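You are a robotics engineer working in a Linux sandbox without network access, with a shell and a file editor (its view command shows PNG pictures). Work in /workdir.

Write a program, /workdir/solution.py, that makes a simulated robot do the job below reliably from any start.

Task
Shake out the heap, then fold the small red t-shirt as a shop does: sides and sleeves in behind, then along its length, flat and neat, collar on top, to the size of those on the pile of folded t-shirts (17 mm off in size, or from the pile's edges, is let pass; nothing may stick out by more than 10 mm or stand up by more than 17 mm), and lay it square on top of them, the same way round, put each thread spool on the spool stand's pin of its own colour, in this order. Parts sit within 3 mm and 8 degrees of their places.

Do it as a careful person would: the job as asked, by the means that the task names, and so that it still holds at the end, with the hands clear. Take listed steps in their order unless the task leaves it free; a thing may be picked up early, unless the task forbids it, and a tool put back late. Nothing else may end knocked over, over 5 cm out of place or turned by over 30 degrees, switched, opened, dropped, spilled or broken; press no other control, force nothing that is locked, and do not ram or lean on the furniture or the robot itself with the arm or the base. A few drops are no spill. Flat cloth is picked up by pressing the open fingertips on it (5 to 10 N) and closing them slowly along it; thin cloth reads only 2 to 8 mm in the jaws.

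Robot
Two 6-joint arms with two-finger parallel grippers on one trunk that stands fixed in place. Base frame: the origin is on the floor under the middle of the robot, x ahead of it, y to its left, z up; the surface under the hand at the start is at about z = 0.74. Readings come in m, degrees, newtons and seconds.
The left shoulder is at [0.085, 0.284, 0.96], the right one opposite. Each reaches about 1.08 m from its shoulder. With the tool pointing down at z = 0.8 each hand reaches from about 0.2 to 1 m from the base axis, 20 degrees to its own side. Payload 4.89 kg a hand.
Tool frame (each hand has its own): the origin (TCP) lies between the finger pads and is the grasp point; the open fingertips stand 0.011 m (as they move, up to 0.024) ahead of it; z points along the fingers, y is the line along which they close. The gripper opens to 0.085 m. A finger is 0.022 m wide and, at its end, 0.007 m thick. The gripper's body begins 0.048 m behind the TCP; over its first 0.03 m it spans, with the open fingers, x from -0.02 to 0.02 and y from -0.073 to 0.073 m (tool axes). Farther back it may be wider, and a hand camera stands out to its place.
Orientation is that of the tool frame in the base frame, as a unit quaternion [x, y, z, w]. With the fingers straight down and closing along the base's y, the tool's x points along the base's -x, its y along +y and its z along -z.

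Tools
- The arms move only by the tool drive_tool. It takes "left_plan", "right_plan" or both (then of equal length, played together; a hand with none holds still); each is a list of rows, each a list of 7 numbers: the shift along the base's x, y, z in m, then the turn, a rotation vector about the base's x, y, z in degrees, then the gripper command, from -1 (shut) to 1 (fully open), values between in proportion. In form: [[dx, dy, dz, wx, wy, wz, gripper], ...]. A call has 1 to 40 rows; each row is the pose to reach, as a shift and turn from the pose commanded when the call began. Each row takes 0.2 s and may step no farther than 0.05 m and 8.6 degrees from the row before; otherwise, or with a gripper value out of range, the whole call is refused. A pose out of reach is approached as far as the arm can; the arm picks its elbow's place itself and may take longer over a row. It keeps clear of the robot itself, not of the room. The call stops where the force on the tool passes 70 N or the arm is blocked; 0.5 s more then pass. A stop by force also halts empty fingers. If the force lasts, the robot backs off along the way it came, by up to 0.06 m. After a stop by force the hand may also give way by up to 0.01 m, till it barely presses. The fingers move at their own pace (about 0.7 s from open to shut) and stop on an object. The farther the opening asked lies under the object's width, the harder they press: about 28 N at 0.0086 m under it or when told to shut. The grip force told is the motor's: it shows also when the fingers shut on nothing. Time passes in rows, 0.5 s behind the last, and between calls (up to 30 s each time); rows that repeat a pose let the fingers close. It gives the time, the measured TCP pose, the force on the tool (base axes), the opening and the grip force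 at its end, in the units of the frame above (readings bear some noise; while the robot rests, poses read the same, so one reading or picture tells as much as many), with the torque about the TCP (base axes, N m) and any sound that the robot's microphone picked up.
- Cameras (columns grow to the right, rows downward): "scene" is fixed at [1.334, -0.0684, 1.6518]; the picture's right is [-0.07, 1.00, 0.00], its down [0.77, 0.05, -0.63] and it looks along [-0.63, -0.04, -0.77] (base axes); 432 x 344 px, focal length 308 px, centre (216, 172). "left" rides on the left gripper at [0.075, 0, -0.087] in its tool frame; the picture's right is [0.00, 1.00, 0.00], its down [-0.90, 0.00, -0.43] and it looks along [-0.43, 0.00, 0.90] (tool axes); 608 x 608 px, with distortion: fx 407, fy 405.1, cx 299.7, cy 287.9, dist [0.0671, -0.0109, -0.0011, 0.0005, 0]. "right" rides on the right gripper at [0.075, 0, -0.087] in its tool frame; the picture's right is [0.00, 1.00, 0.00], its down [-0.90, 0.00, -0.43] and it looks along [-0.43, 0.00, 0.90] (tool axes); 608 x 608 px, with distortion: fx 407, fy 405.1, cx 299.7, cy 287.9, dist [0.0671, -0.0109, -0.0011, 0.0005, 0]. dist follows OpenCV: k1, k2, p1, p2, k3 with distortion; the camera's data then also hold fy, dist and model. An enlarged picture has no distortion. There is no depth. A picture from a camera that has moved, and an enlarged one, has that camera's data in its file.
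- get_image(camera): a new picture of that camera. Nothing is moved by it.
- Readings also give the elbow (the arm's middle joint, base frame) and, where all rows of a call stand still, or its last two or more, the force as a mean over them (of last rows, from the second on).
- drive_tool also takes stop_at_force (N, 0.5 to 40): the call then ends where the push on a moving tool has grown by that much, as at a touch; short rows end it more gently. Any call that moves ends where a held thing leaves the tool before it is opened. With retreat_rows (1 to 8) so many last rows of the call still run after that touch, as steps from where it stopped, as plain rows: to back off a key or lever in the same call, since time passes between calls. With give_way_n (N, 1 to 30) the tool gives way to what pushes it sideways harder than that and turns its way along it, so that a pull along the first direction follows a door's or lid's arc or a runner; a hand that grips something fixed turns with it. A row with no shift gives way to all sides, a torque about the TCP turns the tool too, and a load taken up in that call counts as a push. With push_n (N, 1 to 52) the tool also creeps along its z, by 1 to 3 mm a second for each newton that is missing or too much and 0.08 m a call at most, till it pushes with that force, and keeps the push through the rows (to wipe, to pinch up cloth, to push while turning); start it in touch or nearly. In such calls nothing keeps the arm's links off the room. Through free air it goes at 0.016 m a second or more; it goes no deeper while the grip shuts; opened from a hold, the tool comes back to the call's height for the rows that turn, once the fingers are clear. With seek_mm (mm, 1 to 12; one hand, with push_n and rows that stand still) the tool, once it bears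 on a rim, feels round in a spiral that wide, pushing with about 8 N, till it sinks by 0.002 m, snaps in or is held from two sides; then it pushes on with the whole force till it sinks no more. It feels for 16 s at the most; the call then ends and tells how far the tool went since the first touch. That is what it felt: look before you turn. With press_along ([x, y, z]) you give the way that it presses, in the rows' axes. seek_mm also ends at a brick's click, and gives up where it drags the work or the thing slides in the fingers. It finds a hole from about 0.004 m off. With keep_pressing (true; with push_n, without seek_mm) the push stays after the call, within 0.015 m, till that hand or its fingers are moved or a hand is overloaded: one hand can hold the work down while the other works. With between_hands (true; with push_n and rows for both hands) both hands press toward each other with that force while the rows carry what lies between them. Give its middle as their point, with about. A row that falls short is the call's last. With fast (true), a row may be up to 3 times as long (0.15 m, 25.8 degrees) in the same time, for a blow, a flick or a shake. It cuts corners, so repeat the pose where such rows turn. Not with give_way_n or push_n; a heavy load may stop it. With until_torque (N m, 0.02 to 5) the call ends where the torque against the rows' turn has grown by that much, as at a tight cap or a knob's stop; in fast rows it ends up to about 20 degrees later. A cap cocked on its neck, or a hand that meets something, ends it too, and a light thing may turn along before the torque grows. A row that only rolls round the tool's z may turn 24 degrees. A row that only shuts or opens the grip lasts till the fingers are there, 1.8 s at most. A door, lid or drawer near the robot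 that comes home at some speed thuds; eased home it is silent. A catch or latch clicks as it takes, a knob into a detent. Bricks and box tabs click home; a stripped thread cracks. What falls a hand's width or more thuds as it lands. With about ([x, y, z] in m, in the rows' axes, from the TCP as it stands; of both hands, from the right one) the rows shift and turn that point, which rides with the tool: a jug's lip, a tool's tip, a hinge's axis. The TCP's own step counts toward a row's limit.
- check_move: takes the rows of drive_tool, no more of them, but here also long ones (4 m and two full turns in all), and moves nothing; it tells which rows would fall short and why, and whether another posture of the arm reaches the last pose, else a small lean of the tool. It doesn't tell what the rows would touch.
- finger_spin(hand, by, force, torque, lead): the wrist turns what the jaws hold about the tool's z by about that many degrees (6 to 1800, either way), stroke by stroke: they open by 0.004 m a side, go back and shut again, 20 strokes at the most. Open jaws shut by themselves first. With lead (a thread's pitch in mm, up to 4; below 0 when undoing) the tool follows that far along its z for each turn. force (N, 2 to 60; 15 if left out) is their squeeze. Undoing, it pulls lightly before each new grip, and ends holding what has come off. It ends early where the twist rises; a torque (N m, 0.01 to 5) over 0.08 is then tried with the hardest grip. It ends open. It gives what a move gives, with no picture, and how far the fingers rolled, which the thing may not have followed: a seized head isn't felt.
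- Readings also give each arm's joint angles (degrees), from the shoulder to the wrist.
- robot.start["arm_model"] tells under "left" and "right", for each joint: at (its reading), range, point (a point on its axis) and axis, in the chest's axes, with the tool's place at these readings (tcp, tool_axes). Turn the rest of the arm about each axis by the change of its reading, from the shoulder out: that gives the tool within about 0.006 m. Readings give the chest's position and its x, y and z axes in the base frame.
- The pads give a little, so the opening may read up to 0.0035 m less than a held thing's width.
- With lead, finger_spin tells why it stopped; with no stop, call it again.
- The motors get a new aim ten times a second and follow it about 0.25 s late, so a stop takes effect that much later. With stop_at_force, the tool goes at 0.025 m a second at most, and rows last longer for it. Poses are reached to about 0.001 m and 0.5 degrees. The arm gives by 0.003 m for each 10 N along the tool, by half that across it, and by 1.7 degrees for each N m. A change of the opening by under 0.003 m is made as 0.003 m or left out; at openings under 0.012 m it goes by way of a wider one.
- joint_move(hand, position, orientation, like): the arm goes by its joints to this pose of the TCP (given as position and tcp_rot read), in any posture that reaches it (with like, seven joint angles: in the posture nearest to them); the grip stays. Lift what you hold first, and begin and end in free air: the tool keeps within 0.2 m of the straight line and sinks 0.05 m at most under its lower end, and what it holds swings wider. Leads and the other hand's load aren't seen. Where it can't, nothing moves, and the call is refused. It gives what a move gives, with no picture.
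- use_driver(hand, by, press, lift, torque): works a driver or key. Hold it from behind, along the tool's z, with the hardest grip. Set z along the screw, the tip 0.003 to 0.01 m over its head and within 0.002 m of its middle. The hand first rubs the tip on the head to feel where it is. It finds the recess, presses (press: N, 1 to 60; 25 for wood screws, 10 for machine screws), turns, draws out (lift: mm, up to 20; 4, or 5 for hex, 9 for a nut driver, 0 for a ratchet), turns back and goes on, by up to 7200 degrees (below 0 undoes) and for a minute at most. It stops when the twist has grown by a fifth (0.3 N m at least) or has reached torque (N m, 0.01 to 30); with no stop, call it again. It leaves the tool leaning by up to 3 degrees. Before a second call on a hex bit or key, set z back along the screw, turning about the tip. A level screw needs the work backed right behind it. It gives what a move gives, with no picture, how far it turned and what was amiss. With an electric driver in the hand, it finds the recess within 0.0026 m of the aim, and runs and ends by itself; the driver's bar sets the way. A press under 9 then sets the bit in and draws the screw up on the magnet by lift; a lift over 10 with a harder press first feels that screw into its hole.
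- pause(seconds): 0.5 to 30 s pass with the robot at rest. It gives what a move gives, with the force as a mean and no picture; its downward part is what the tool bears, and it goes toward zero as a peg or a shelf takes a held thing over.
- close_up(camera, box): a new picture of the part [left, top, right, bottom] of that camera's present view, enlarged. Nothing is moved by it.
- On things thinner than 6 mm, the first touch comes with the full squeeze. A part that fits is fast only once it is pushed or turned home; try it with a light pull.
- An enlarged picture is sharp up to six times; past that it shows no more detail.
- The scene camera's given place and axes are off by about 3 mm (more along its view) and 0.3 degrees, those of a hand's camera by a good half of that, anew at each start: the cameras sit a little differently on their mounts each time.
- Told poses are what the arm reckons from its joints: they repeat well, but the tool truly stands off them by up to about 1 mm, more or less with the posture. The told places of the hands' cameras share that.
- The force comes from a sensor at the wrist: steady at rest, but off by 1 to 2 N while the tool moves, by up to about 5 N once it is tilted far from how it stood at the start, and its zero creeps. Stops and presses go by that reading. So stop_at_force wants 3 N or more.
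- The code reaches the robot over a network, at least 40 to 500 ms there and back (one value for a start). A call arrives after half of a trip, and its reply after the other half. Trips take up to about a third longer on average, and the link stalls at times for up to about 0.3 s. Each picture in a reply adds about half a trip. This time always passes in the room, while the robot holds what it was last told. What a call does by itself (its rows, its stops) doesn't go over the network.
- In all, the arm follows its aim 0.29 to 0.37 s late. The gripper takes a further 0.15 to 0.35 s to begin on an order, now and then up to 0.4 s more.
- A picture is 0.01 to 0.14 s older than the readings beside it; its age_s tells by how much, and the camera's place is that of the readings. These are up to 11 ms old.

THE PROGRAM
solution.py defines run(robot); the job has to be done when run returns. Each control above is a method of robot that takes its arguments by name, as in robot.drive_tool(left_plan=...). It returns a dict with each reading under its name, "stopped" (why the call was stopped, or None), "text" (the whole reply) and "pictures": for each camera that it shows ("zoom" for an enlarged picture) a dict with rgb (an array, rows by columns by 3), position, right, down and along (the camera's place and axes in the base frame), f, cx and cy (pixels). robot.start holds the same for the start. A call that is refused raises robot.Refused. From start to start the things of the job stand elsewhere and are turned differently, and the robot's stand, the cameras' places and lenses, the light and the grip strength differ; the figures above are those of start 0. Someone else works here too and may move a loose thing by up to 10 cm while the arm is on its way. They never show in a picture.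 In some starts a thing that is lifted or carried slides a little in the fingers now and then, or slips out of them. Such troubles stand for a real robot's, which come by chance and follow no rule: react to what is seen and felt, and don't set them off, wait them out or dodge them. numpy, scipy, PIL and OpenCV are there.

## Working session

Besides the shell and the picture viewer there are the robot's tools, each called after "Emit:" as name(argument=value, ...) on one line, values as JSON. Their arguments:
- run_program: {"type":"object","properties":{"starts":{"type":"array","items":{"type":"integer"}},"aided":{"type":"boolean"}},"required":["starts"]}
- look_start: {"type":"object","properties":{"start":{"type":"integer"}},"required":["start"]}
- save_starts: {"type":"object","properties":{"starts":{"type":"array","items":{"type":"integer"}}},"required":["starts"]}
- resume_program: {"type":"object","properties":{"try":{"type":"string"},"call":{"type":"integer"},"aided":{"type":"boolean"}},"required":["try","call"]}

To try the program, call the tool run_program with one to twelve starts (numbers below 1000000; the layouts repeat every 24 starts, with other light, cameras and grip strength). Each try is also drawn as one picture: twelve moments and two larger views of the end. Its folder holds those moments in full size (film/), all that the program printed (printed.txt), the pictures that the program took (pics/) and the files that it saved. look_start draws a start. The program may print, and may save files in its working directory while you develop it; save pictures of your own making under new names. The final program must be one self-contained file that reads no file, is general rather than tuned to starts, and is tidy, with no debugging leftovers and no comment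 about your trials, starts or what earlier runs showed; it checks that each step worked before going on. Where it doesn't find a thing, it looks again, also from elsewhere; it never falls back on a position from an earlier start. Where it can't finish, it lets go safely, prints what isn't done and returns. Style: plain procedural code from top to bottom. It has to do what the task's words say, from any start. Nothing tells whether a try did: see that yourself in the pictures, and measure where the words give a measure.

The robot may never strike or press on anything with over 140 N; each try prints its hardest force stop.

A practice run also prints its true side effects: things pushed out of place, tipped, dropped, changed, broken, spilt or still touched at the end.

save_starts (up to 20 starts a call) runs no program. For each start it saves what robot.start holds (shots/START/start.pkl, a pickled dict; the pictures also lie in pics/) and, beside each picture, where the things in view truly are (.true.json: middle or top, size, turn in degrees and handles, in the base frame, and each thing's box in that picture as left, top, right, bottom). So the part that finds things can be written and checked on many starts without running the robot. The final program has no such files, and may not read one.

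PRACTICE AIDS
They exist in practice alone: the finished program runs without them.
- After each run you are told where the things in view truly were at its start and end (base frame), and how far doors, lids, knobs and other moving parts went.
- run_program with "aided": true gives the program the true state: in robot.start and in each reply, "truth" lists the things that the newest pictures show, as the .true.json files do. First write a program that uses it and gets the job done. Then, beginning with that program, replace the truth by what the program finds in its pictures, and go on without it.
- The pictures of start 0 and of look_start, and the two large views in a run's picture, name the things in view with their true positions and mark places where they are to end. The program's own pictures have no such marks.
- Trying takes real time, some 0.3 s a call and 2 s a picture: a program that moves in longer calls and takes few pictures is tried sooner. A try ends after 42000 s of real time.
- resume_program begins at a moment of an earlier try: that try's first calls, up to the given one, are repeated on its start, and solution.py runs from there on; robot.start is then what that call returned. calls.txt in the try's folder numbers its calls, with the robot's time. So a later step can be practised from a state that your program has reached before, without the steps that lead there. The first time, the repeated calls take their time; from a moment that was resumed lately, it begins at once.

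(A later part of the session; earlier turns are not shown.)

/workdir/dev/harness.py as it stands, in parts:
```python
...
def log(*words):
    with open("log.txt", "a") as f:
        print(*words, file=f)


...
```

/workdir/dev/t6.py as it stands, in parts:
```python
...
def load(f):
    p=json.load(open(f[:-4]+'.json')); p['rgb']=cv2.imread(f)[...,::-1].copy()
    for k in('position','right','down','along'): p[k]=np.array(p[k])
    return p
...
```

```bash
cd /workdir; ls runs | tail -14; for d in runs/012_*; do echo $d; grep -E "^(layout|hem width|shape|strip|packet|RESULT|FREE|SHORT|shift)" $d/log.txt | grep -v Jfixed | cut -c1-230; done
```

```text
011_start6
011_start9
012_start0
012_start1
012_start10
012_start13
012_start2
012_start20
012_start3
012_start4
012_start5
012_start7
012_start8
012_start9
runs/012_start0
layout 0 {'deep': 0.013, 'open': 0.04, 'short': 0.0, 'pat': 0.012, 'fix': 'relay'}
hem width 0.31000645154577033 area 0.099858 print 0.0
shape left [ 0.4416  0.3247 -1.403  -2.1611  0.1471  0.    ] collar [-0.009  0.016] cuff {'left': [0.102, 0.242], 'right': [0.099, -0.233]}
shift 0.11362715070780764 0.11062715070780764
shape right [ 0.449   0.2606 -0.8555 -2.5166  0.117   0.    ] collar [-0.008  0.099] cuff {'left': [0.031, 0.126], 'right': [0.109, -0.215]}
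strip [ 0.4512  0.1791 -1.6763 -1.5761  0.0765  0.    ]
packet [ 0.2308  0.1874 -0.1761  0.0406  0.      0.036 ]
RESULT Glaid off [-15.3  -4.6  -4.9] size [228. 181.] top 37 print 0.0
RESULT Hpatted off [-13.2   4.1   1.2] size [234. 177.] top 33 print 0.0
runs/012_start1
layout 1 {'deep': 0.017, 'open': 0.045, 'short': 0.0, 'pat': 0.016, 'fix': 'relay'}
hem width 0.3231253626690422 area 0.098379 print 0.0
shape left [ 0.444   0.3228  4.0618 -0.7636  0.1406  0.    ] collar [-0.003 -0.023] cuff {'left': [0.107, 0.242], 'right': [0.066, -0.188]}
shift 0.11199999999999997 0.128
shape right [ 0.4464  0.2556 -0.2756 -5.4173  0.1121  0.    ] collar [-0.013  0.078] cuff {'left': [0.033, 0.134], 'right': [0.085, -0.184]}
strip [0.449  0.182  0.     1.6606 0.0773 0.    ]
packet [ 0.2205  0.1893 -0.541   0.038   0.      0.04  ]
RESULT Glaid off [-15.1   0.1   0.6] size [235. 182.] top 39 print 0.0
RESULT Hpatted off [-16.1   0.1   0.5] size [237. 180.] top 35 print 0.0
runs/012_start10
layout 10 {'deep': 0.017, 'open': 0.045, 'short': 0.0, 'pat': 0.012, 'fix': 'slide'}
hem width 0.3154060874491804 area 0.096872 print 0.0
shape left [0.4365 0.3242 4.3592 2.6623 0.1437 0.    ] collar [ 0.003 -0.025] cuff {'left': [0.101, 0.247], 'right': [0.074, -0.201]}
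shift 0.10849999999999999 0.1315
shape right [ 0.4396  0.2545 -0.8369 -2.6998  0.114   0.    ] collar [-0.011  0.081] cuff {'left': [0.033, 0.134], 'right': [0.108, -0.214]}
strip [ 0.4448  0.1784 -1.3023 -1.6597  0.0762  0.    ]
packet [ 0.2295  0.1813 -0.5508  0.0381  0.      0.036 ]
RESULT Glaid off [-17.5  -5.4  -4.8] size [228. 173.] top 41 print 0.0
RESULT Hpatted off [-18.   -4.6  -4.2] size [228. 177.] top 32 print 0.0
runs/012_start13
layout 13 {'deep': 0.013, 'open': 0.04, 'short': 0.008, 'pat': 0.016, 'fix': 'slide'}
hem width 0.31402547667346997 area 0.099239 print 0.0
shape left [ 0.4467  0.3246  0.725  -1.0515  0.1462  0.    ] collar [-0.015 -0.001] cuff {'left': [0.109, 0.239], 'right': [0.098, -0.221]}
shift 0.1185 0.1215
shape right [ 0.4434  0.2497 -0.2854 -0.6092  0.1135  0.    ] collar [-0.012  0.091] cuff {'left': [0.034, 0.127], 'right': [0.112, -0.218]}
strip [ 4.4940e-01  1.8100e-01 -1.5718e+00 -2.0000e-04  7.7800e-02  0.0000e+00]
packet [0.2252 0.1904 1.0632 0.0407 0.     0.04  ]
RESULT Glaid off [-8.3  8.7  9.2] size [236. 194.] top 43 print 0.0
RESULT Hpatted off [-8.6  8.3  9.4] size [237. 194.] top 37 print 0.0
runs/012_start2
layout 2 {'deep': 0.013, 'open': 0.04, 'short': 0.008, 'pat': 0.008, 'fix': 'relay'}
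hem width 0.3270382240656282 area 0.106086 print 0.0
shape left [0.4474 0.3289 4.2573 1.8928 0.1467 0.    ] collar [-0.005 -0.028] cuff {'left': [0.108, 0.245], 'right': [0.077, -0.195]}
shift 0.11049999999999999 0.1295
shape right [ 0.443   0.2576 -0.9633 -2.3215  0.1139  0.    ] collar [-0.008  0.077] cuff {'left': [0.027, 0.134], 'right': [0.081, -0.171]}
strip [ 0.4508  0.1825 -1.8453 -1.7351  0.079   0.    ]
packet [ 0.236   0.1851 -3.3733  0.0405  0.      0.047 ]
RESULT Glaid off [-9.  -0.7  4.2] size [254. 186.] top 41 print 0.0
RESULT Hpatted off [-10.6  -0.2   5.1] size [257. 188.] top 36 print 0.0
runs/012_start20
layout 20 {'deep': 0.017, 'open': 0.045, 'short': 0.008, 'pat': 0.008, 'fix': 'slide'}
SHORT
hem width 0.22677080940897137 area 0.111998 print 0.006722
FREE SLEEVES
shape left [ 0.4033  0.3094 -5.7343  0.5021  0.1136  0.007 ] collar [0.035 0.045] cuff {'left': [0.049, 0.161], 'right': [0.081, -0.224]}
shift 0.04550000000000001 0.1945
shape right [ 4.3740e-01  2.4650e-01 -9.1413e+00 -7.4065e+00  9.5600e-02  4.6000e-03] collar [-0.019  0.12 ] cuff {'left': [0.108, 0.155], 'right': [0.214, -0.123]}
strip [ 4.40600e-01  1.78700e-01 -1.76811e+01 -6.18660e+00  7.07000e-02
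packet [0.2495 0.2223 9.2654 0.0439 0.     0.05  ]
RESULT Glaid off [ 18.9  -4.  -22.1] size [267. 192.] top 53 print 0.0
RESULT Hpatted off [ 17.7  -5.1 -20.6] size [262. 197.] top 46 print 0.0
runs/012_start3
layout 3 {'deep': 0.017, 'open': 0.045, 'short': 0.008, 'pat': 0.012, 'fix': 'relay'}
hem width 0.31302555806195764 area 0.095689 print 0.0
shape left [ 0.444   0.3221  0.0049 -1.7537  0.1452  0.    ] collar [-0.015  0.004] cuff {'left': [0.106, 0.247], 'right': [0.069, -0.196]}
shift 0.11272190730619894 0.11272190730619894
shape right [ 0.4494  0.2549 -1.2115 -3.608   0.114   0.    ] collar [-0.019  0.09 ] cuff {'left': [0.032, 0.128], 'right': [0.107, -0.205]}
strip [ 0.4483  0.1803 -2.1559 -1.3322  0.0769  0.    ]
packet [ 0.216   0.1895 -0.9091  0.0368  0.      0.044 ]
RESULT Glaid off [-21.   -7.8  -7.7] size [238. 183.] top 45 print 0.0
RESULT Hpatted off [-21.8  -8.3  -9.3] size [240. 183.] top 34 print 0.0
runs/012_start4
layout 4 {'deep': 0.013, 'open': 0.04, 'short': 0.0, 'pat': 0.016, 'fix': 'relay'}
hem width 0.3132698517253137 area 0.10052799999999999 print 0.0
shape left [0.4354 0.3186 3.5988 1.4813 0.1384 0.    ] collar [-0.001 -0.025] cuff {'left': [0.105, 0.238], 'right': [0.076, -0.2]}
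shift 0.11049999999999999 0.1295
shape right [ 0.4335  0.251  -0.9668 -2.0822  0.1073  0.    ] collar [-0.005  0.084] cuff {'left': [0.033, 0.124], 'right': [0.097, -0.195]}
strip [ 0.4365  0.1766 -2.1283 -1.3642  0.0729  0.    ]
packet [0.2289 0.1802 0.8555 0.0383 0.     0.035 ]
RESULT Glaid off [-12.2   5.4   6.1] size [230. 182.] top 42 print 0.0
RESULT Hpatted off [-14.6   4.9   6.6] size [228. 183.] top 35 print 0.0
runs/012_start5
layout 5 {'deep': 0.017, 'open': 0.045, 'short': 0.0, 'pat': 0.008, 'fix': 'relay'}
hem width 0.32012653748166525 area 0.095094 print 0.0
shape left [0.4417 0.325  4.3432 2.4584 0.1426 0.    ] collar [ 0.002 -0.028] cuff {'left': [0.104, 0.244], 'right': [0.076, -0.192]}
shift 0.10899999999999999 0.131
shape right [ 0.4461  0.2524 -1.4629 -5.6166  0.1114  0.    ] collar [-0.012  0.076] cuff {'left': [0.029, 0.13], 'right': [0.135, -0.188]}
strip [ 0.4487  0.1744 -1.964  -2.4627  0.074   0.    ]
packet [ 0.2482  0.1759 -1.306   0.0396  0.      0.039 ]
RESULT Glaid off [-23.1   2.5  -1.5] size [228. 181.] top 46 print 0.0
RESULT Hpatted off [-26.9   1.4   1.8] size [232. 176.] top 30 print 0.0
runs/012_start7
layout 7 {'deep': 0.013, 'open': 0.04, 'short': 0.008, 'pat': 0.012, 'fix': 'slide'}
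hem width 0.3220388175360232 area 0.09727 print 0.0
shape left [0.4407 0.3254 2.9281 0.3409 0.1441 0.    ] collar [ 0.    -0.019] cuff {'left': [0.099, 0.246], 'right': [0.072, -0.19]}
shift 0.11399999999999999 0.126
shape right [ 0.4436  0.2556 -1.1475 -1.9312  0.1148  0.    ] collar [-0.006  0.083] cuff {'left': [0.028, 0.131], 'right': [0.116, -0.219]}
strip [ 0.4452  0.177  -1.9019 -1.9525  0.0754  0.    ]
packet [0.2441 0.1792 2.3215 0.0389 0.     0.039 ]
RESULT Glaid off [-18.5  -3.2  -1.1] size [233. 176.] top 39 print 0.0
RESULT Hpatted off [-19.   -3.9  -0.5] size [236. 179.] top 33 print 0.0
runs/012_start8
layout 8 {'deep': 0.017, 'open': 0.045, 'short': 0.008, 'pat': 0.016, 'fix': 'slide'}
hem width 0.31402547667346997 area 0.087328 print 0.0
shape left [ 0.4368  0.3202 -1.6    -1.9979  0.142   0.    ] collar [-0.007  0.016] cuff {'left': [0.108, 0.231], 'right': [0.089, -0.223]}
shift 0.10525172278716093 0.09825172278716092
shape right [ 0.4418  0.2585  0.7743 -2.9248  0.1119  0.    ] collar [-0.     0.081] cuff {'left': [0.043, 0.132], 'right': [0.091, -0.196]}
strip [ 0.4444  0.1865 -0.2841  0.7737  0.0773  0.    ]
packet [ 0.2356  0.1935 -0.9054  0.0429  0.      0.036 ]
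RESULT Glaid off [-7.1  4.1  5.2] size [249. 192.] top 41 print 0.0
RESULT Hpatted off [-8.1  3.4  5.9] size [252. 193.] top 32 print 0.0
runs/012_start9
layout 9 {'deep': 0.013, 'open': 0.04, 'short': 0.0, 'pat': 0.008, 'fix': 'slide'}
hem width 0.31300000000000006 area 0.097857 print 0.0
shape left [ 0.4463  0.3235  0.2192 -0.4587  0.1482  0.    ] collar [-0.013  0.   ] cuff {'left': [0.101, 0.245], 'right': [0.09, -0.222]}
shift 0.1123310492008206 0.1163310492008206
shape right [ 0.4439  0.257  -0.0233 -1.4691  0.1146  0.    ] collar [-0.012  0.086] cuff {'left': [0.036, 0.13], 'right': [0.11, -0.212]}
strip [ 0.446   0.1826 -1.7342 -1.4695  0.0776  0.    ]
packet [ 0.2318  0.1835 -1.2188  0.0391  0.      0.037 ]
RESULT Glaid off [-15.4  -8.3  -8.3] size [233. 187.] top 38 print 0.0
RESULT Hpatted off [-15.1  -5.7  -7.2] size [233. 185.] top 32 print 0.0
```

```bash
cd /workdir; python3 dev/grid.py 012 4flat,Astrip,Cpacket,Hpatted 4 480 0.8 0,1,7,9
```

```text
(no output)
```

View /workdir/view/m.png

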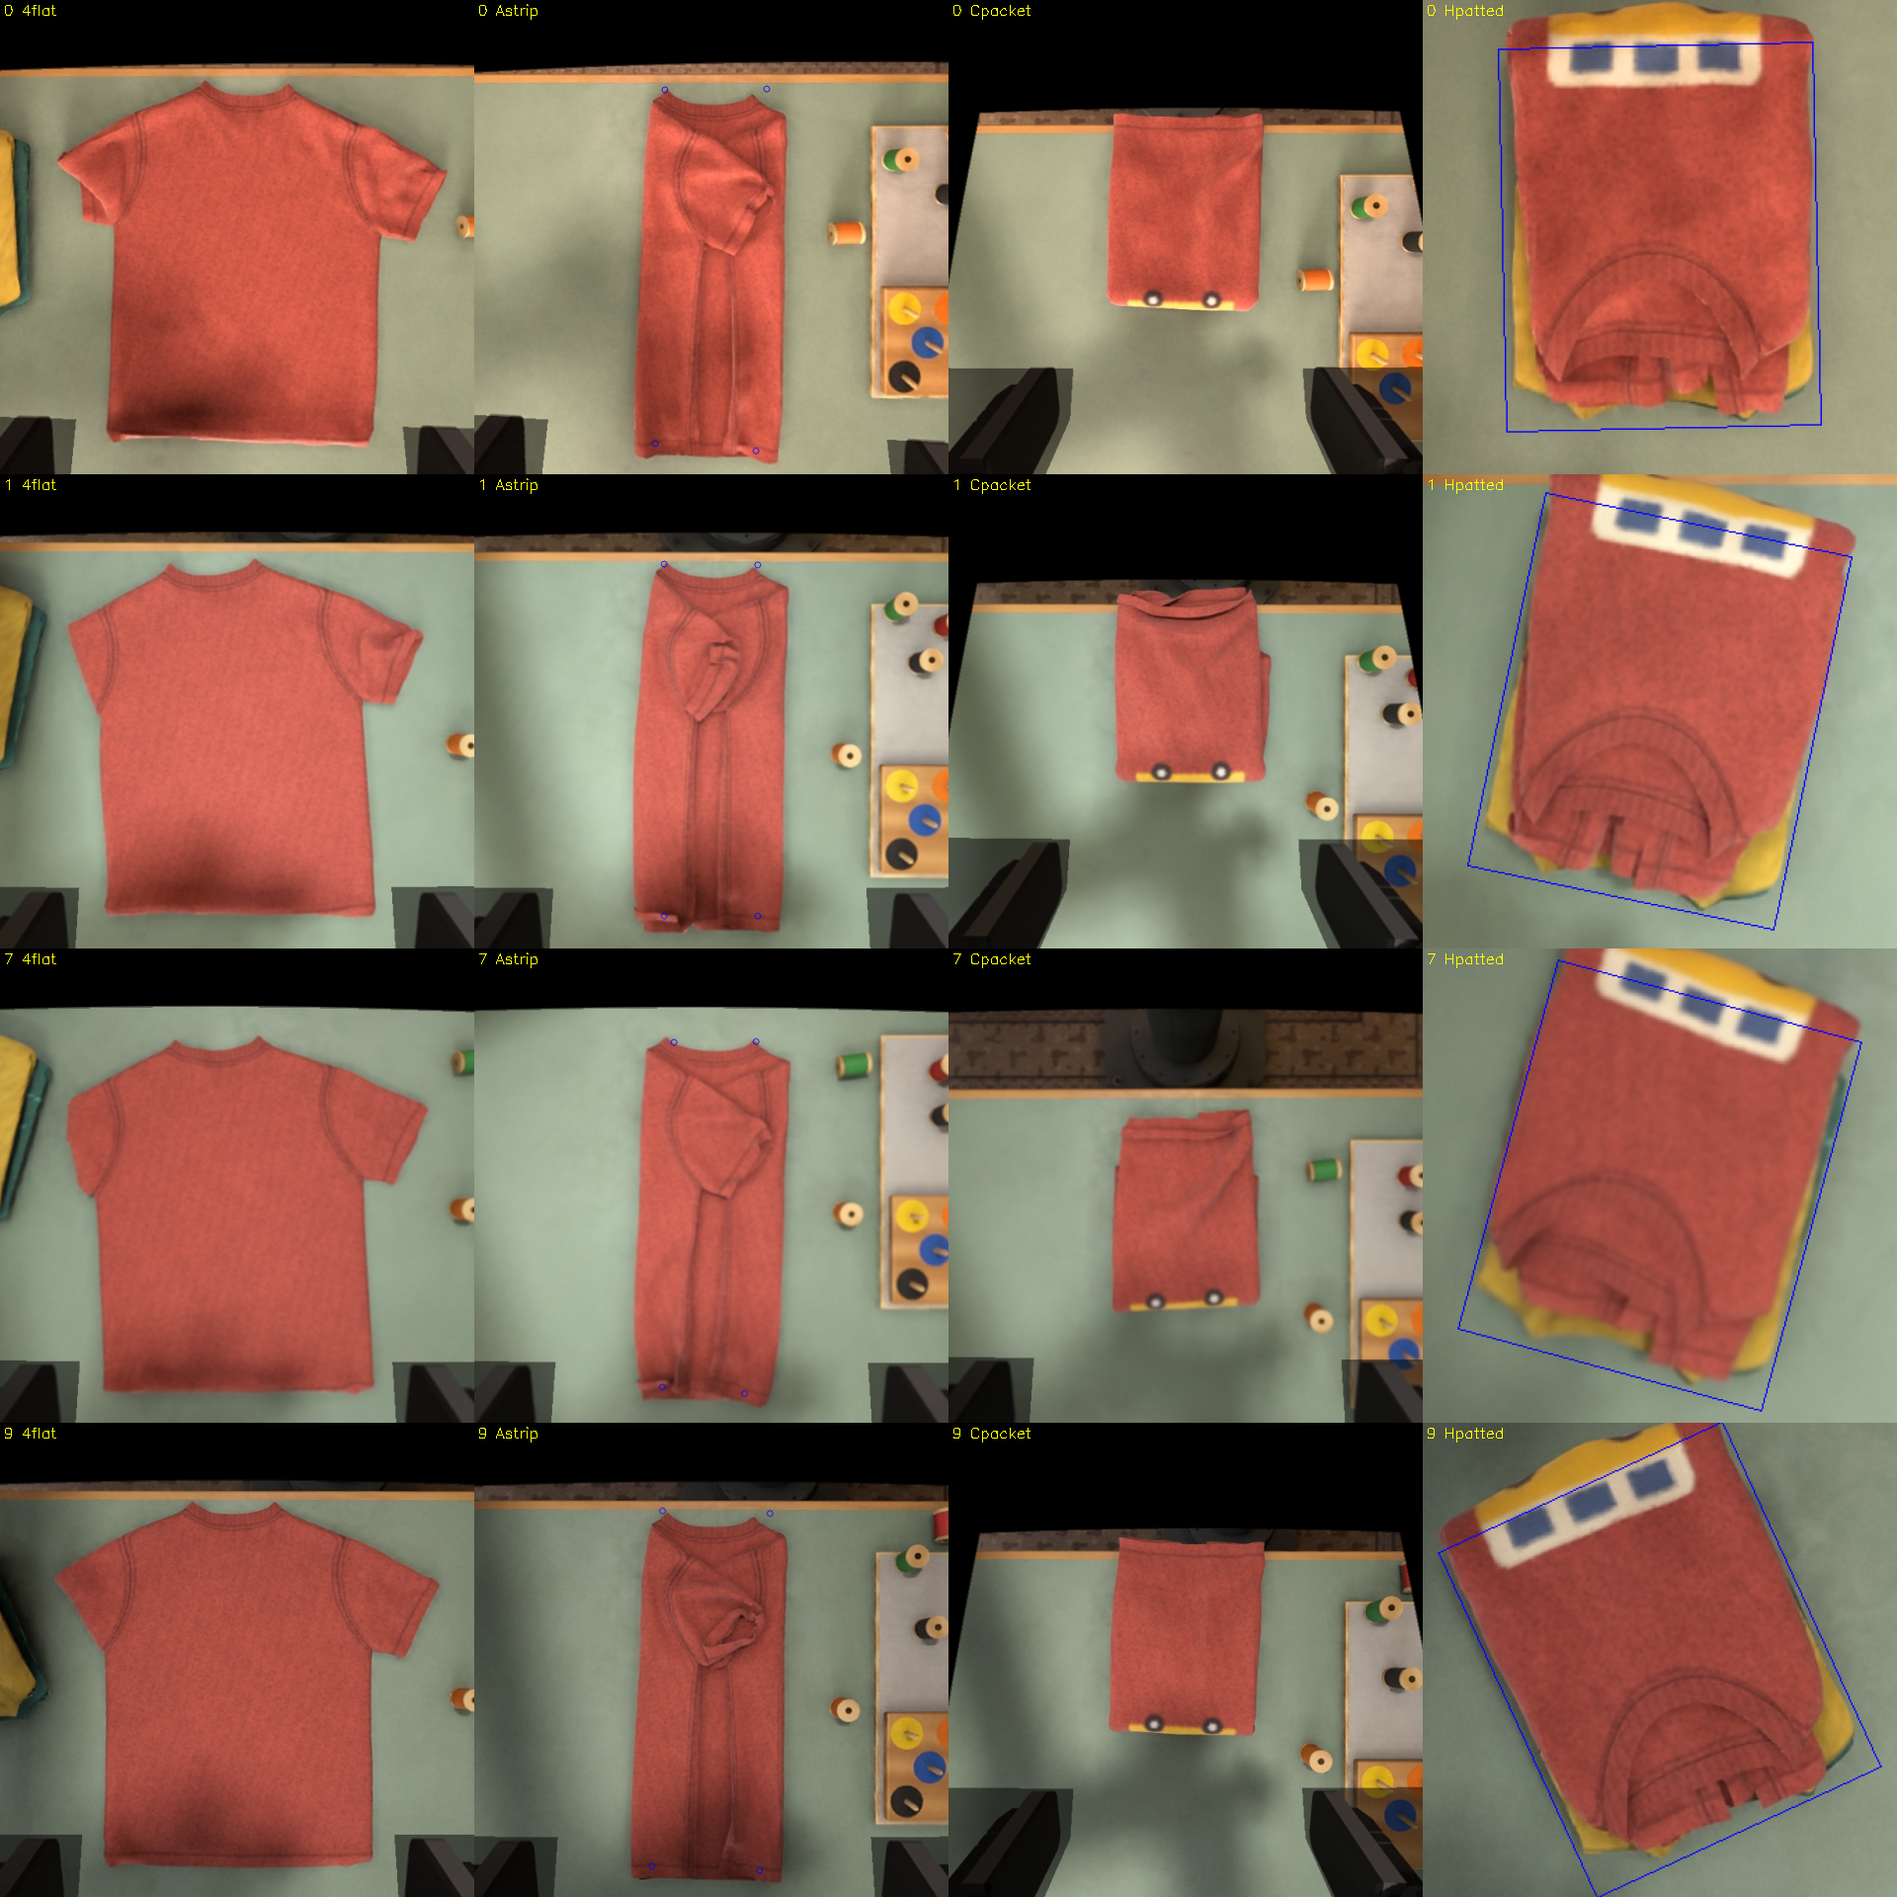

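```bash
cd /workdir; ls runs | tr '\n' ' '; echo; cat dev/endstate.py; python3 - <<'E'
import json
t=json.load(open('shots/0/pics/000_scene.true.json'))
for x in t['things']:
    if 'spool' not in x['name'] or 'stand' in x['name']: print(x)
print([k for k in t])
E
ls runs/012_start0; ls runs/010_* | head -60
```

```text
002_start1 004_start5 005_start0 005_start13 005_start5 006_start0 006_start1 006_start10 006_start13 006_start2 006_start20 006_start3 006_start4 006_start5 006_start7 006_start8 006_start9 007_start0 007_start1 007_start10 007_start13 007_start2 007_start20 007_start3 007_start4 007_start5 007_start7 007_start8 007_start9 008_start0 009_start0 009_start1 009_start10 009_start13 009_start2 009_start20 009_start3 009_start4 009_start5 009_start7 009_start8 009_start9 010_start11 010_start15 010_start16 010_start17 010_start19 010_start22 010_start27 010_start6 011_start0 011_start10 011_start12 011_start15 011_start19 011_start2 011_start20 011_start21 011_start4 011_start5 011_start6 011_start9 012_start0 012_start1 012_start10 012_start13 012_start2 012_start20 012_start3 012_start4 012_start5 012_start7 012_start8 012_start9 
import sys,glob,re,json,ast,numpy as np
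P=json.load(open('dev/piles.json'))
for d in sorted(glob.glob(f'runs/{sys.argv[1]}_*'),key=lambda d:int(re.findall(r'\d+',d)[-1])):
    s=int(re.findall(r'\d+',d)[-1]); px,py,pa=P[str(s%24)]
    u=np.array([np.cos(np.radians(pa)),np.sin(np.radians(pa))]); v=np.array([-u[1],u[0]])
    ls=[l for l in open(d+'/log.txt') if 'TRUTH' in l]
    for l in ls[-int(sys.argv[2]):]:
        m=re.search(r'own (.*) neck (.*) open (.*) top (.*) corners (.*)',l)
        own,neck,op,top,cor=[ast.literal_eval(x) for x in m.groups()]
        f=lambda p:(int(round((np.array(p[:2])-[px,py])@u*1000)),int(round((np.array(p[:2])-[px,py])@v*1000)))
        print(s,'top',round((top-0.782)*1000),'neck',f(neck),'corners',sorted(f(c) for c in cor),'hem',[f(c) for c in own[:2]],'cuffs',[f(c) for c in own[2:]],op)
{'name': 'small red t-shirt', 'centre': [0.994, -0.391, 0.772], 'corners': [[0.913, -0.312, 0.744], [1.004, -0.518, 0.748], [1.075, -0.463, 0.742], [0.956, -0.275, 0.743]], 'top_z': 0.851, 'own_corners': [[0.917, -0.371, 0.741], [0.988, -0.386, 0.741], [1.011, -0.5, 0.741], [0.964, -0.301, 0.741]], 'lies_open': 0.21, 'neck': [1.067, -0.438, 0.745], 'box': [74, 242, 158, 302]}
{'name': 'grey sewing board', 'centre': [0.705, 0.29, 0.744], 'size': [0.17, 0.33, 0.009], 'yaw': -90.0, 'tilt': 0, 'foot_top_z': [0.74, 0.749], 'box': [301, 167, 366, 250]}
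{'name': 'spool stand', 'centre': [0.797, 0.29, 0.77], 'size': [0.154, 0.128, 0.042], 'yaw': -90.0, 'tilt': 0, 'foot_top_z': [0.749, 0.791], 'box': [310, 207, 364, 246]}
['time_s', 'things']
calls.txt
film
film.png
k_1dragged.png
k_3laid.png
k_4flat.png
k_7spots-1.png
k_7spots1.png
k_8one.png
k_Astrip.png
k_Cpacket.png
k_Ehang.png
k_Glaid.png
k_Hpatted.png
k_Iend.png
k_Jfixed.png
log.txt
pics
printed.txt
solution.py
runs/010_start11:
calls.txt
film
film.png
log.txt
pics
printed.txt
solution.py

runs/010_start15:
calls.txt
film
film.png
log.txt
pics
printed.txt
solution.py

runs/010_start16:
calls.txt
film
film.png
log.txt
pics
printed.txt
solution.py

runs/010_start17:
calls.txt
film
film.png
log.txt
pics
printed.txt
solution.py

runs/010_start19:
calls.txt
film
film.png
log.txt
pics
printed.txt
solution.py

runs/010_start22:
calls.txt
film
film.png
log.txt
pics
printed.txt
solution.py

runs/010_start27:
calls.txt
film
film.png
log.txt
pics
```

```bash
cd /workdir; python3 dev/endstate.py 009 1; ls runs/009_start0; grep -n "fold\b\|0.221\|def \|0.004" dev/e6.py | head -40; python3 - <<'E'
import glob,re
for d in sorted(glob.glob('runs/012_*')):
    L=open(d+'/log.txt').read().split('\n')
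    i=[k for k,l in enumerate(L) if l.startswith('RESULT Hpatted')][0]
    print(d,[l for l in L[:i] if 'TRUTH' in l][-1][:330])
E
```

```text
0 top 34 neck (109, -36) corners [(-114, -76), (-85, 88), (109, 68), (110, -91)] hem [(101, 59), (69, -15)] cuffs [(35, -11), (33, -57)] 0.27
1 top 30 neck (110, -17) corners [(-111, -80), (-103, 80), (106, -86), (107, 74)] hem [(87, 14), (84, -31)] cuffs [(28, 74), (35, -73)] 0.26
2 top 35 neck (119, -1) corners [(-114, -69), (-87, 86), (96, 127), (110, -91)] hem [(84, 98), (60, -85)] cuffs [(44, 45), (105, 32)] 0.32
3 top 30 neck (121, -5) corners [(-113, -79), (-109, 81), (124, -79), (132, 63)] hem [(58, 28), (48, -18)] cuffs [(62, 60), (50, -62)] 0.28
4 top 39 neck (109, -3) corners [(-115, -73), (-108, 83), (103, -81), (110, 76)] hem [(71, 31), (70, -71)] cuffs [(9, 29), (19, -71)] 0.27
5 top 32 neck (115, -16) corners [(-105, -85), (-96, 89), (103, -103), (118, 72)] hem [(79, 40), (74, -82)] cuffs [(35, 34), (43, -57)] 0.29
7 top 32 neck (85, -1) corners [(-121, -74), (-113, 77), (85, -80), (86, 77)] hem [(100, 28), (59, -32)] cuffs [(-13, 47), (-12, -69)] 0.25
8 top 35 neck (120, -14) corners [(-110, -83), (-107, 87), (89, 76), (122, -85)] hem [(47, 34), (36, -21)] cuffs [(51, 65), (44, -50)] 0.28
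9 top 36 neck (118, -21) corners [(-115, -70), (-101, 86), (109, 68), (121, -80)] hem [(45, 27), (48, 4)] cuffs [(50, 68), (61, -48)] 0.27
10 top 32 neck (112, -20) corners [(-114, -72), (-84, 74), (95, -105), (119, 67)] hem [(116, 55), (61, -45)] cuffs [(52, 47), (46, -82)] 0.26
13 top 39 neck (117, -35) corners [(-112, -62), (-85, 87), (100, 59), (123, -87)] hem [(75, 43), (33, -30)] cuffs [(32, 81), (49, -40)] 0.26
20 top 38 neck (103, 10) corners [(-107, -73), (-107, 85), (82, 81), (101, -82)] hem [(62, 21), (62, -44)] cuffs [(24, 47), (39, -72)] 0.26
calls.txt
film
film.png
k_1dragged.png
k_3laid.png
k_4flat.png
k_5hang.png
k_6flat.png
k_7fold-1.png
k_7fold1.png
k_7spots-1.png
k_7spots1.png
k_8one.png
k_9shifted.png
k_Astrip.png
k_Bfold.png
k_Cpacket.png
k_Dpatted.png
k_Ehang.png
k_Flaid.png
k_Gtop.png
k_Hend.png
k_Itop.png
k_Jend.png
log.txt
pics
printed.txt
solution.py
3:def run(r):
18:    def see(tag, x=None, h=0.54, y=None):
87:    def side_fold(shirt, own, other):
99:            crease = crease - (W + 0.004) * v
117:        peek("7fold%d" % s, (cx + 0.19, yc, 0.75), 0.27)
122:    shape = side_fold(shirt, "left", "right")
130:    def left_edge(a):
131:        q = e[np.abs((e - o) @ u - a) < 0.004]
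149:    side_fold(shirt, "right", "left")
156:    fold = 0.221
158:    ends = {h: p - (2 * ((p - o) @ u - fold) + 0.004) * u for h, p in starts.items()}
167:    peek("Bfold", (cx + 0.15, yc, 0.75), 0.22)
171:    def pat(centre, u, top, n=10):
runs/012_start0    TRUTH own [[0.766, -0.413, 0.788], [0.758, -0.474, 0.796], [0.624, -0.399, 0.793], [0.634, -0.506, 0.797]] neck [0.73, -0.465, 0.805] open 0.25 top 0.815 corners [[0.545, -0.371, 0.792], [0.539, -0.542, 0.791], [0.758, -0.521, 0.792], [0.76, -0.387, 0.783]]
runs/012_start1    TRUTH own [[0.634, -0.54, 0.805], [0.625, -0.591, 0.795], [0.508, -0.506, 0.791], [0.501, -0.57, 0.798]] neck [0.594, -0.554, 0.812] open 0.26 top 0.817 corners [[0.399, -0.598, 0.796], [0.607, -0.621, 0.792], [0.64, -0.501, 0.785], [0.433, -0.43, 0.791]]
runs/012_start10    TRUTH own [[0.66, -0.311, 0.789], [0.671, -0.374, 0.788], [0.537, -0.318, 0.795], [0.569, -0.435, 0.795]] neck [0.645, -0.368, 0.791] open 0.25 top 0.814 corners [[0.443, -0.303, 0.8], [0.462, -0.461, 0.795], [0.669, -0.418, 0.792], [0.654, -0.279, 0.795]]
runs/012_start13    TRUTH own [[0.761, -0.33, 0.793], [0.731, -0.403, 0.799], [0.655, -0.249, 0.79], [0.621, -0.349, 0.797]] neck [0.724, -0.349, 0.805] open 0.27 top 0.819 corners [[0.513, -0.34, 0.792], [0.712, -0.43, 0.788], [0.784, -0.277, 0.791], [0.593, -0.184, 0.8]]
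runs/012_start2    TRUTH own [[0.606, -0.338, 0.786], [0.578, -0.414, 0.791], [0.473, -0.388, 0.789], [0.465, -0.422, 0.797]] neck [0.564, -0.392, 0.791] open 0.25 top 0.818 corners [[0.355, -0.436, 0.794], [0.571, -0.449, 0.79], [0.608, -0.305, 0.793], [0.394, -0.274, 0.808]]
runs/012_start20    TRUTH own [[0.508, -0.671, 0.787], [0.543, -0.728, 0.744], [0.525, -0.69, 0.741], [0.44, -0.635, 0.807]] neck [0.387, -0.636, 0.788] open 0.29 top 0.828 corners [[0.283, -0.732, 0.796], [0.524, -0.755, 0.756], [0.512, -0.635, 0.78], [0.32, -0.601, 0.79]]
runs/012_start3    TRUTH own [[0.853, -0.354, 0.794], [0.868, -0.423, 0.796], [0.71, -0.345, 0.793], [0.754, -0.469, 0.795]] neck [0.827, -0.402, 0.809] open 0.25 top 0.816 corners [[0.635, -0.339, 0.786], [0.657, -0.506, 0.793], [0.866, -0.455, 0.787], [0.834, -0.326, 0.798]]
runs/012_start4    TRUTH own [[0.659, -0.477, 0.802], [0.639, -0.562, 0.798], [0.544, -0.463, 0.793], [0.536, -0.544, 0.801]] neck [0.63, -0.524, 0.803] open 0.25 top 0.817 corners [[0.435, -0.573, 0.802], [0.637, -0.578, 0.811], [0.658, -0.432, 0.793], [0.458, -0.402, 0.801]]
runs/012_start5    TRUTH own [[0.597, -0.286, 0.79], [0.615, -0.363, 0.79], [0.448, -0.321, 0.79], [0.492, -0.404, 0.795]] neck [0.558, -0.346, 0.808] open 0.26 top 0.812 corners [[0.374, -0.283, 0.773], [0.394, -0.443, 0.798], [0.616, -0.397, 0.795], [0.582, -0.245, 0.803]]
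runs/012_start7    TRUTH own [[0.549, -0.445, 0.793], [0.524, -0.482, 0.791], [0.419, -0.382, 0.792], [0.414, -0.505, 0.797]] neck [0.5, -0.482, 0.798] open 0.26 top 0.815 corners [[0.293, -0.496, 0.791], [0.494, -0.539, 0.797], [0.558, -0.411, 0.792], [0.356, -0.334, 0.793]]
runs/012_start8    TRUTH own [[0.786, -0.407, 0.798], [0.746, -0.488, 0.794], [0.658, -0.382, 0.793], [0.626, -0.448, 0.796]] neck [0.728, -0.461, 0.804] open 0.27 top 0.814 corners [[0.527, -0.477, 0.791], [0.733, -0.521, 0.792], [0.79, -0.384, 0.794], [0.584, -0.305, 0.796]]
runs/012_start9    TRUTH own [[0.598, -0.54, 0.797], [0.61, -0.579, 0.804], [0.452, -0.579, 0.794], [0.529, -0.67, 0.796]] neck [0.588, -0.585, 0.809] open 0.26 top 0.814 corners [[0.378, -0.584, 0.794], [0.448, -0.738, 0.789], [0.628, -0.621, 0.791], [0.583, -0.512, 0.788]]
```

```bash
cd /workdir; python3 dev/grid.py 012 1dragged,3laid,4flat,7spots1 4 480 0.9 20,7; sed -n 1,200p runs/012_start20/log.txt | grep -v TRUTH | sed -n 14,52p | cut -c1-330
```

```text
#12 get_image t=None real=1 {'camera': 'right'}
#13 drive_tool t=20.7 real=1 rows=5 r[0.6557, -0.6881, 0.905] w=0.0353 F=[-0.3, -0.3, 0.1] 
#14 drive_tool t=22.6 real=11 rows=6 r[0.6564, -0.6885, 0.7681] w=0.0353 F=[0.9, 1.0, 6.6] 
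#15 drive_tool t=24.3 real=25 rows=2 r[0.6563, -0.6887, 0.7691] w=0.0030 F=[-0.7, -1.0, 5.7] 
held {'right': (0.003, 5.7)}
#16 drive_tool t=27.2 real=36 rows=11 r[0.6291, -0.2422, 0.7738] w=0.0030 F=[-0.2, -0.6, -0.3] 
#17 drive_tool t=29.5 real=17 rows=5 r[0.6298, -0.2423, 0.8739] w=0.0300 F=[0.0, 0.2, 0.0] 
#18 drive_tool t=31.3 real=1 rows=5 l[0.4498, 0.2493, 1.0496] w=0.0851 F=[-0.1, -0.2, -0.3] r[0.7241, -0.3525, 1.039] w=0.0847 F=[-0.4, -0.1, -0.5] 
#19 get_image t=None real=1 {'camera': 'right'}
#20 drive_tool t=34.8 real=2 rows=13 l[0.632, -0.2415, 0.9045] w=0.0357 F=[0.3, 0.3, 0.0] r[0.6207, -0.5564, 0.9048] w=0.0353 F=[-0.3, 0.1, 0.5] 
#21 drive_tool t=36.6 real=10 rows=6 l[0.6325, -0.2418, 0.7654] w=0.0357 F=[-0.2, 0.0, 2.1] r[0.6215, -0.556, 0.7658] w=0.0353 F=[-0.4, -0.1, 2.6] 
#22 drive_tool t=38.6 real=27 rows=2 l[0.6321, -0.2418, 0.7671] w=0.0034 F=[-0.1, -0.2, 0.7] r[0.6212, -0.5558, 0.7673] w=0.0046 F=[-0.6, -0.2, 2.3] 
held {'left': (0.0034, 0.7), 'right': (0.0046, 2.3)}
#23 drive_tool t=41.0 real=36 rows=8 l[0.6431, -0.1618, 1.1144] w=0.0030 F=[-0.4, -1.6, -0.2] r[0.6444, -0.5218, 1.1142] w=0.0046 F=[-0.3, 1.8, -0.7] 
#24 drive_tool t=42.5 real=18 rows=6 l[0.6433, -0.1528, 1.1145] w=0.0030 F=[0.1, -3.6, -0.3] r[0.6447, -0.5323, 1.1132] w=0.0046 F=[-0.3, 4.1, -0.6] stopped in row 3 (right hand): the force on the tool changed by as much as was asked; the commanded pose now lies on the row's line, as far along as the tool got
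SHORT
#25 drive_tool t=44.9 real=31 rows=9 l[0.6438, -0.1574, 1.1144] w=0.0030 F=[-0.4, -2.1, -0.1] r[0.6438, -0.5253, 1.1141] w=0.0046 F=[0.0, 2.6, -0.4] 
#26 drive_tool t=48.6 real=51 rows=15 l[0.376, -0.1585, 0.7738] w=0.0030 F=[-0.5, -2.3, 0.1] r[0.3756, -0.5282, 0.7732] w=0.0046 F=[-0.2, 2.4, 0.2] 
#27 drive_tool t=50.9 real=20 rows=5 l[0.3755, -0.1582, 0.8733] w=0.0304 F=[-0.3, 0.7, -0.5] r[0.3759, -0.5285, 0.8736] w=0.0304 F=[-0.4, 0.3, 0.2] 
#28 drive_tool t=54.2 real=2 rows=13 l[0.4504, 0.2491, 1.0496] w=0.0847 F=[-0.1, -0.2, -0.4] r[0.5706, -0.3431, 1.1383] w=0.0851 F=[0.0, -0.6, -0.1] 
#29 get_image t=None real=1 {'camera': 'right'}
hem width 0.22677080940897137 area 0.111998 print 0.006722
#30 drive_tool t=58.0 real=3 rows=15 l[0.6428, -0.2064, 0.8645] w=0.0304 F=[-0.3, 0.6, 0.6] r[0.6885, -0.3834, 0.8643] w=0.0304 F=[-0.1, 0.1, 0.7] 
#31 drive_tool t=59.7 real=11 rows=5 l[0.6436, -0.2062, 0.7659] w=0.0304 F=[-1.3, 1.0, 3.9] r[0.6889, -0.3836, 0.7671] w=0.0308 F=[-0.9, 0.2, 6.8] 
#32 drive_tool t=62.4 real=42 rows=2 l[0.643, -0.2058, 0.7667] w=0.0019 F=[-0.4, -0.3, 2.5] r[0.6885, -0.3839, 0.768] w=0.0030 F=[-1.2, 0.4, 5.3] 
held {'left': (0.0019, 2.5), 'right': (0.003, 5.3)}
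#33 drive_tool t=66.5 real=64 rows=17 l[0.2406, -0.2498, 1.148] w=0.0019 F=[0.1, 0.6, 0.0] r[0.2445, -0.436, 1.1496] w=0.0027 F=[0.0, 0.3, 0.6] 
#34 drive_tool t=69.6 real=50 rows=8 l[0.7535, -0.2419, 0.7788] w=0.0019 F=[-0.3, 0.1, -0.7] r[0.7646, -0.4368, 0.7788] w=0.0027 F=[-1.3, 0.7, 1.0] 
#35 drive_tool t=72.5 real=20 rows=4 l[0.7803, -0.2405, 0.8421] w=0.0160 F=[0.6, -0.7, -0.6] r[0.7907, -0.436, 0.8435] w=0.0160 F=[-0.5, 0.2, 0.3] 
#36 drive_tool t=76.8 real=3 rows=14 l[0.4509, 0.2498, 1.0508] w=0.0851 F=[-0.3, 0.1, -0.1] r[0.5814, -0.3439, 1.1989] w=0.0847 F=[-0.5, 0.6, 0.2] 
#37 get_image t=None real=1 {'camera': 'right'}
FREE SLEEVES
#38 drive_tool t=81.0 real=3 rows=12 l[0.4622, -0.1586, 0.8644] w=0.0300 F=[-0.2, 0.4, 0.4] r[0.3874, -0.4693, 0.8642] w=0.0296 F=[0.7, -0.1, 0.4] 
#39 drive_tool t=82.7 real=10 rows=5 l[0.4627, -0.1585, 0.7662] w=0.0300 F=[-0.3, 0.7, 3.1] r[0.3874, -0.4699, 0.7666] w=0.0300 F=[-1.0, 0.8, 7.4] 
#40 drive_tool t=93.3 real=162 rows=2 l[0.4625, -0.1584, 0.7672] w=0.0049 F=[-0.7, 0.6, 2.6] r[0.388, -0.4698, 0.7671] w=0.0023 F=[0.6, -0.3, 6.5] 
held {'left': (0.0049, 2.6), 'right': (0.0023, 6.5)}
#41 drive_tool t=98.7 real=74 rows=19 l[0.4409, -0.1536, 0.7776] w=0.0023 F=[2.7, -0.2, 0.2] r[0.3774, -0.4725, 0.7766] w=0.0023 F=[0.7, 0.1, 0.3] 
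#42 drive_tool t=100.6 real=21 rows=4 l[0.4163, -0.1499, 0.8451] w=0.0163 F=[1.0, -0.1, -0.2] r[0.3475, -0.4677, 0.837] w=0.0163 F=[1.0, -0.1, -0.8] 
#43 drive_tool t=105.1 real=3 rows=15 l[0.45, 0.2489, 1.0506] w=0.0847 F=[-0.1, 0.1, 0.2] r[0.587, -0.3314, 1.1983] w=0.0851 F=[0.2, 0.0, 0.7] 
```

View /workdir/view/m.png

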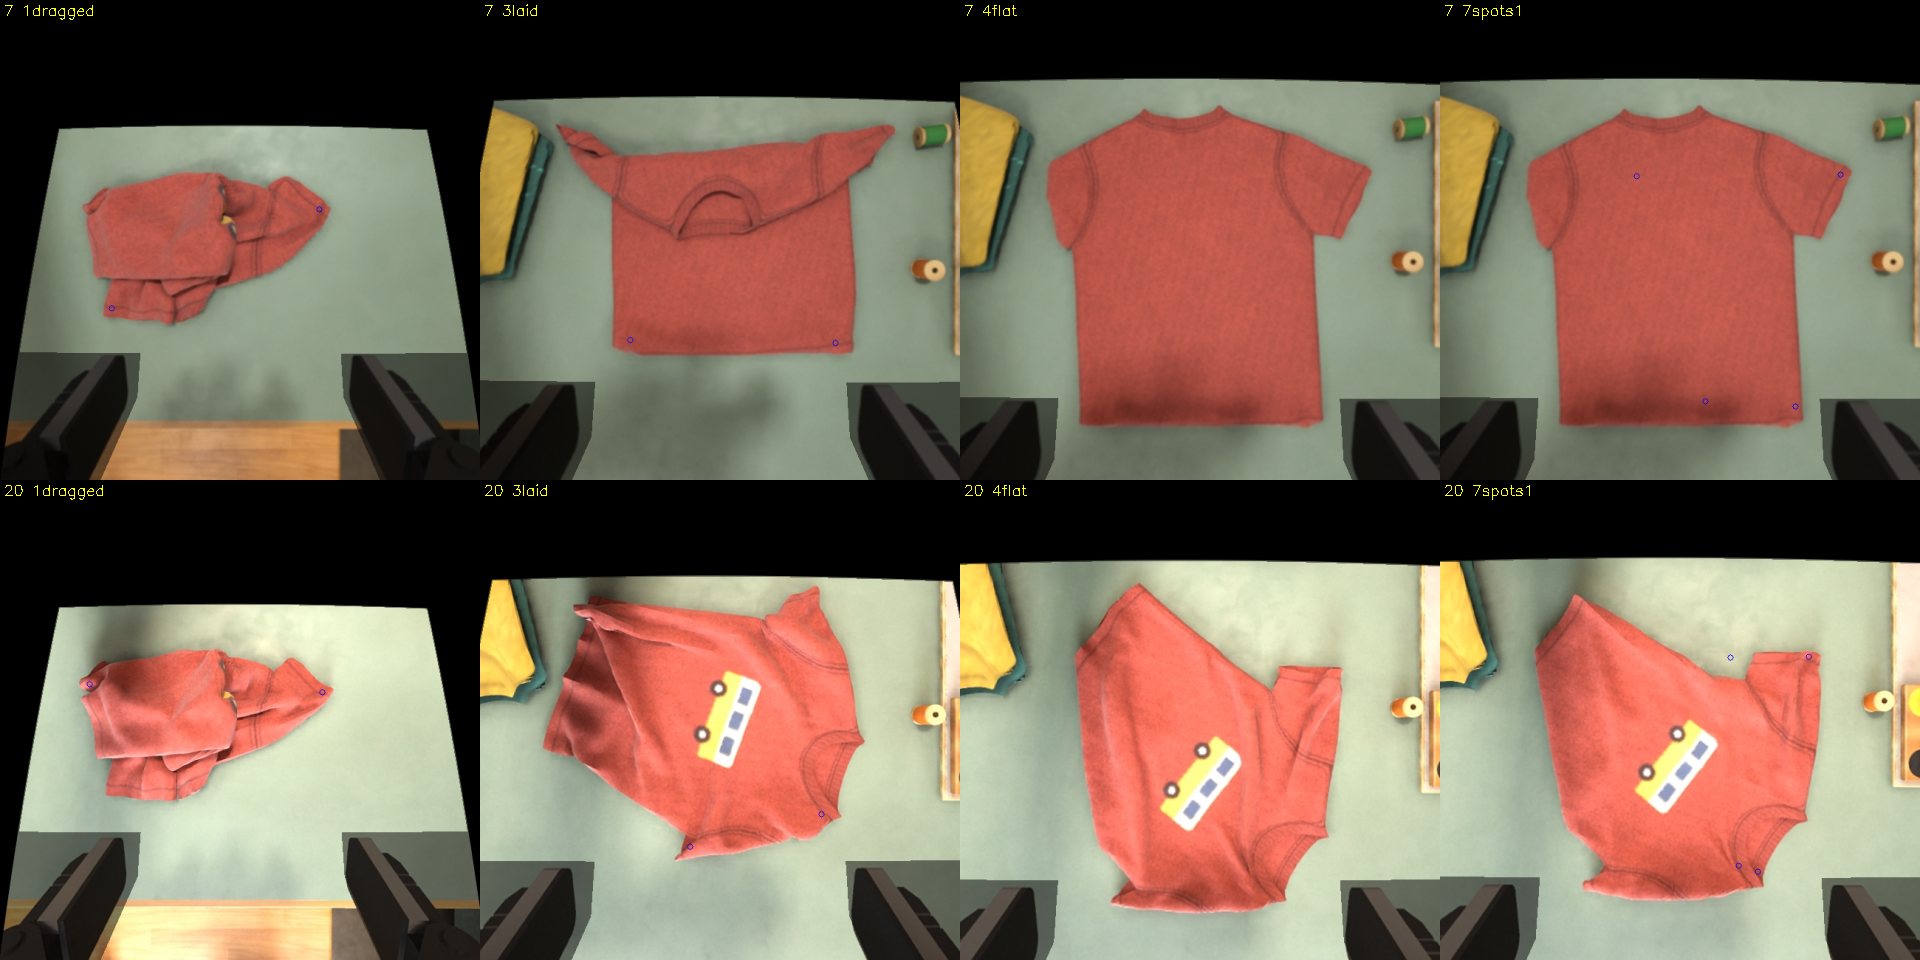

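```bash
cd /workdir; python3 dev/grid.py 012 Ehang,Iend 6 320 1 0,1,3,4,9,13; cp view/m.png view/a.png; python3 dev/grid.py 012 1dragged 6 320 0.6; cp view/m.png view/b.png; python3 -c "
import cv2,numpy as np
a=cv2.imread('view/a.png');b=cv2.imread('view/b.png');cv2.imwrite('view/m.png',np.vstack([a,b]))"
```

```text
(no output)
```

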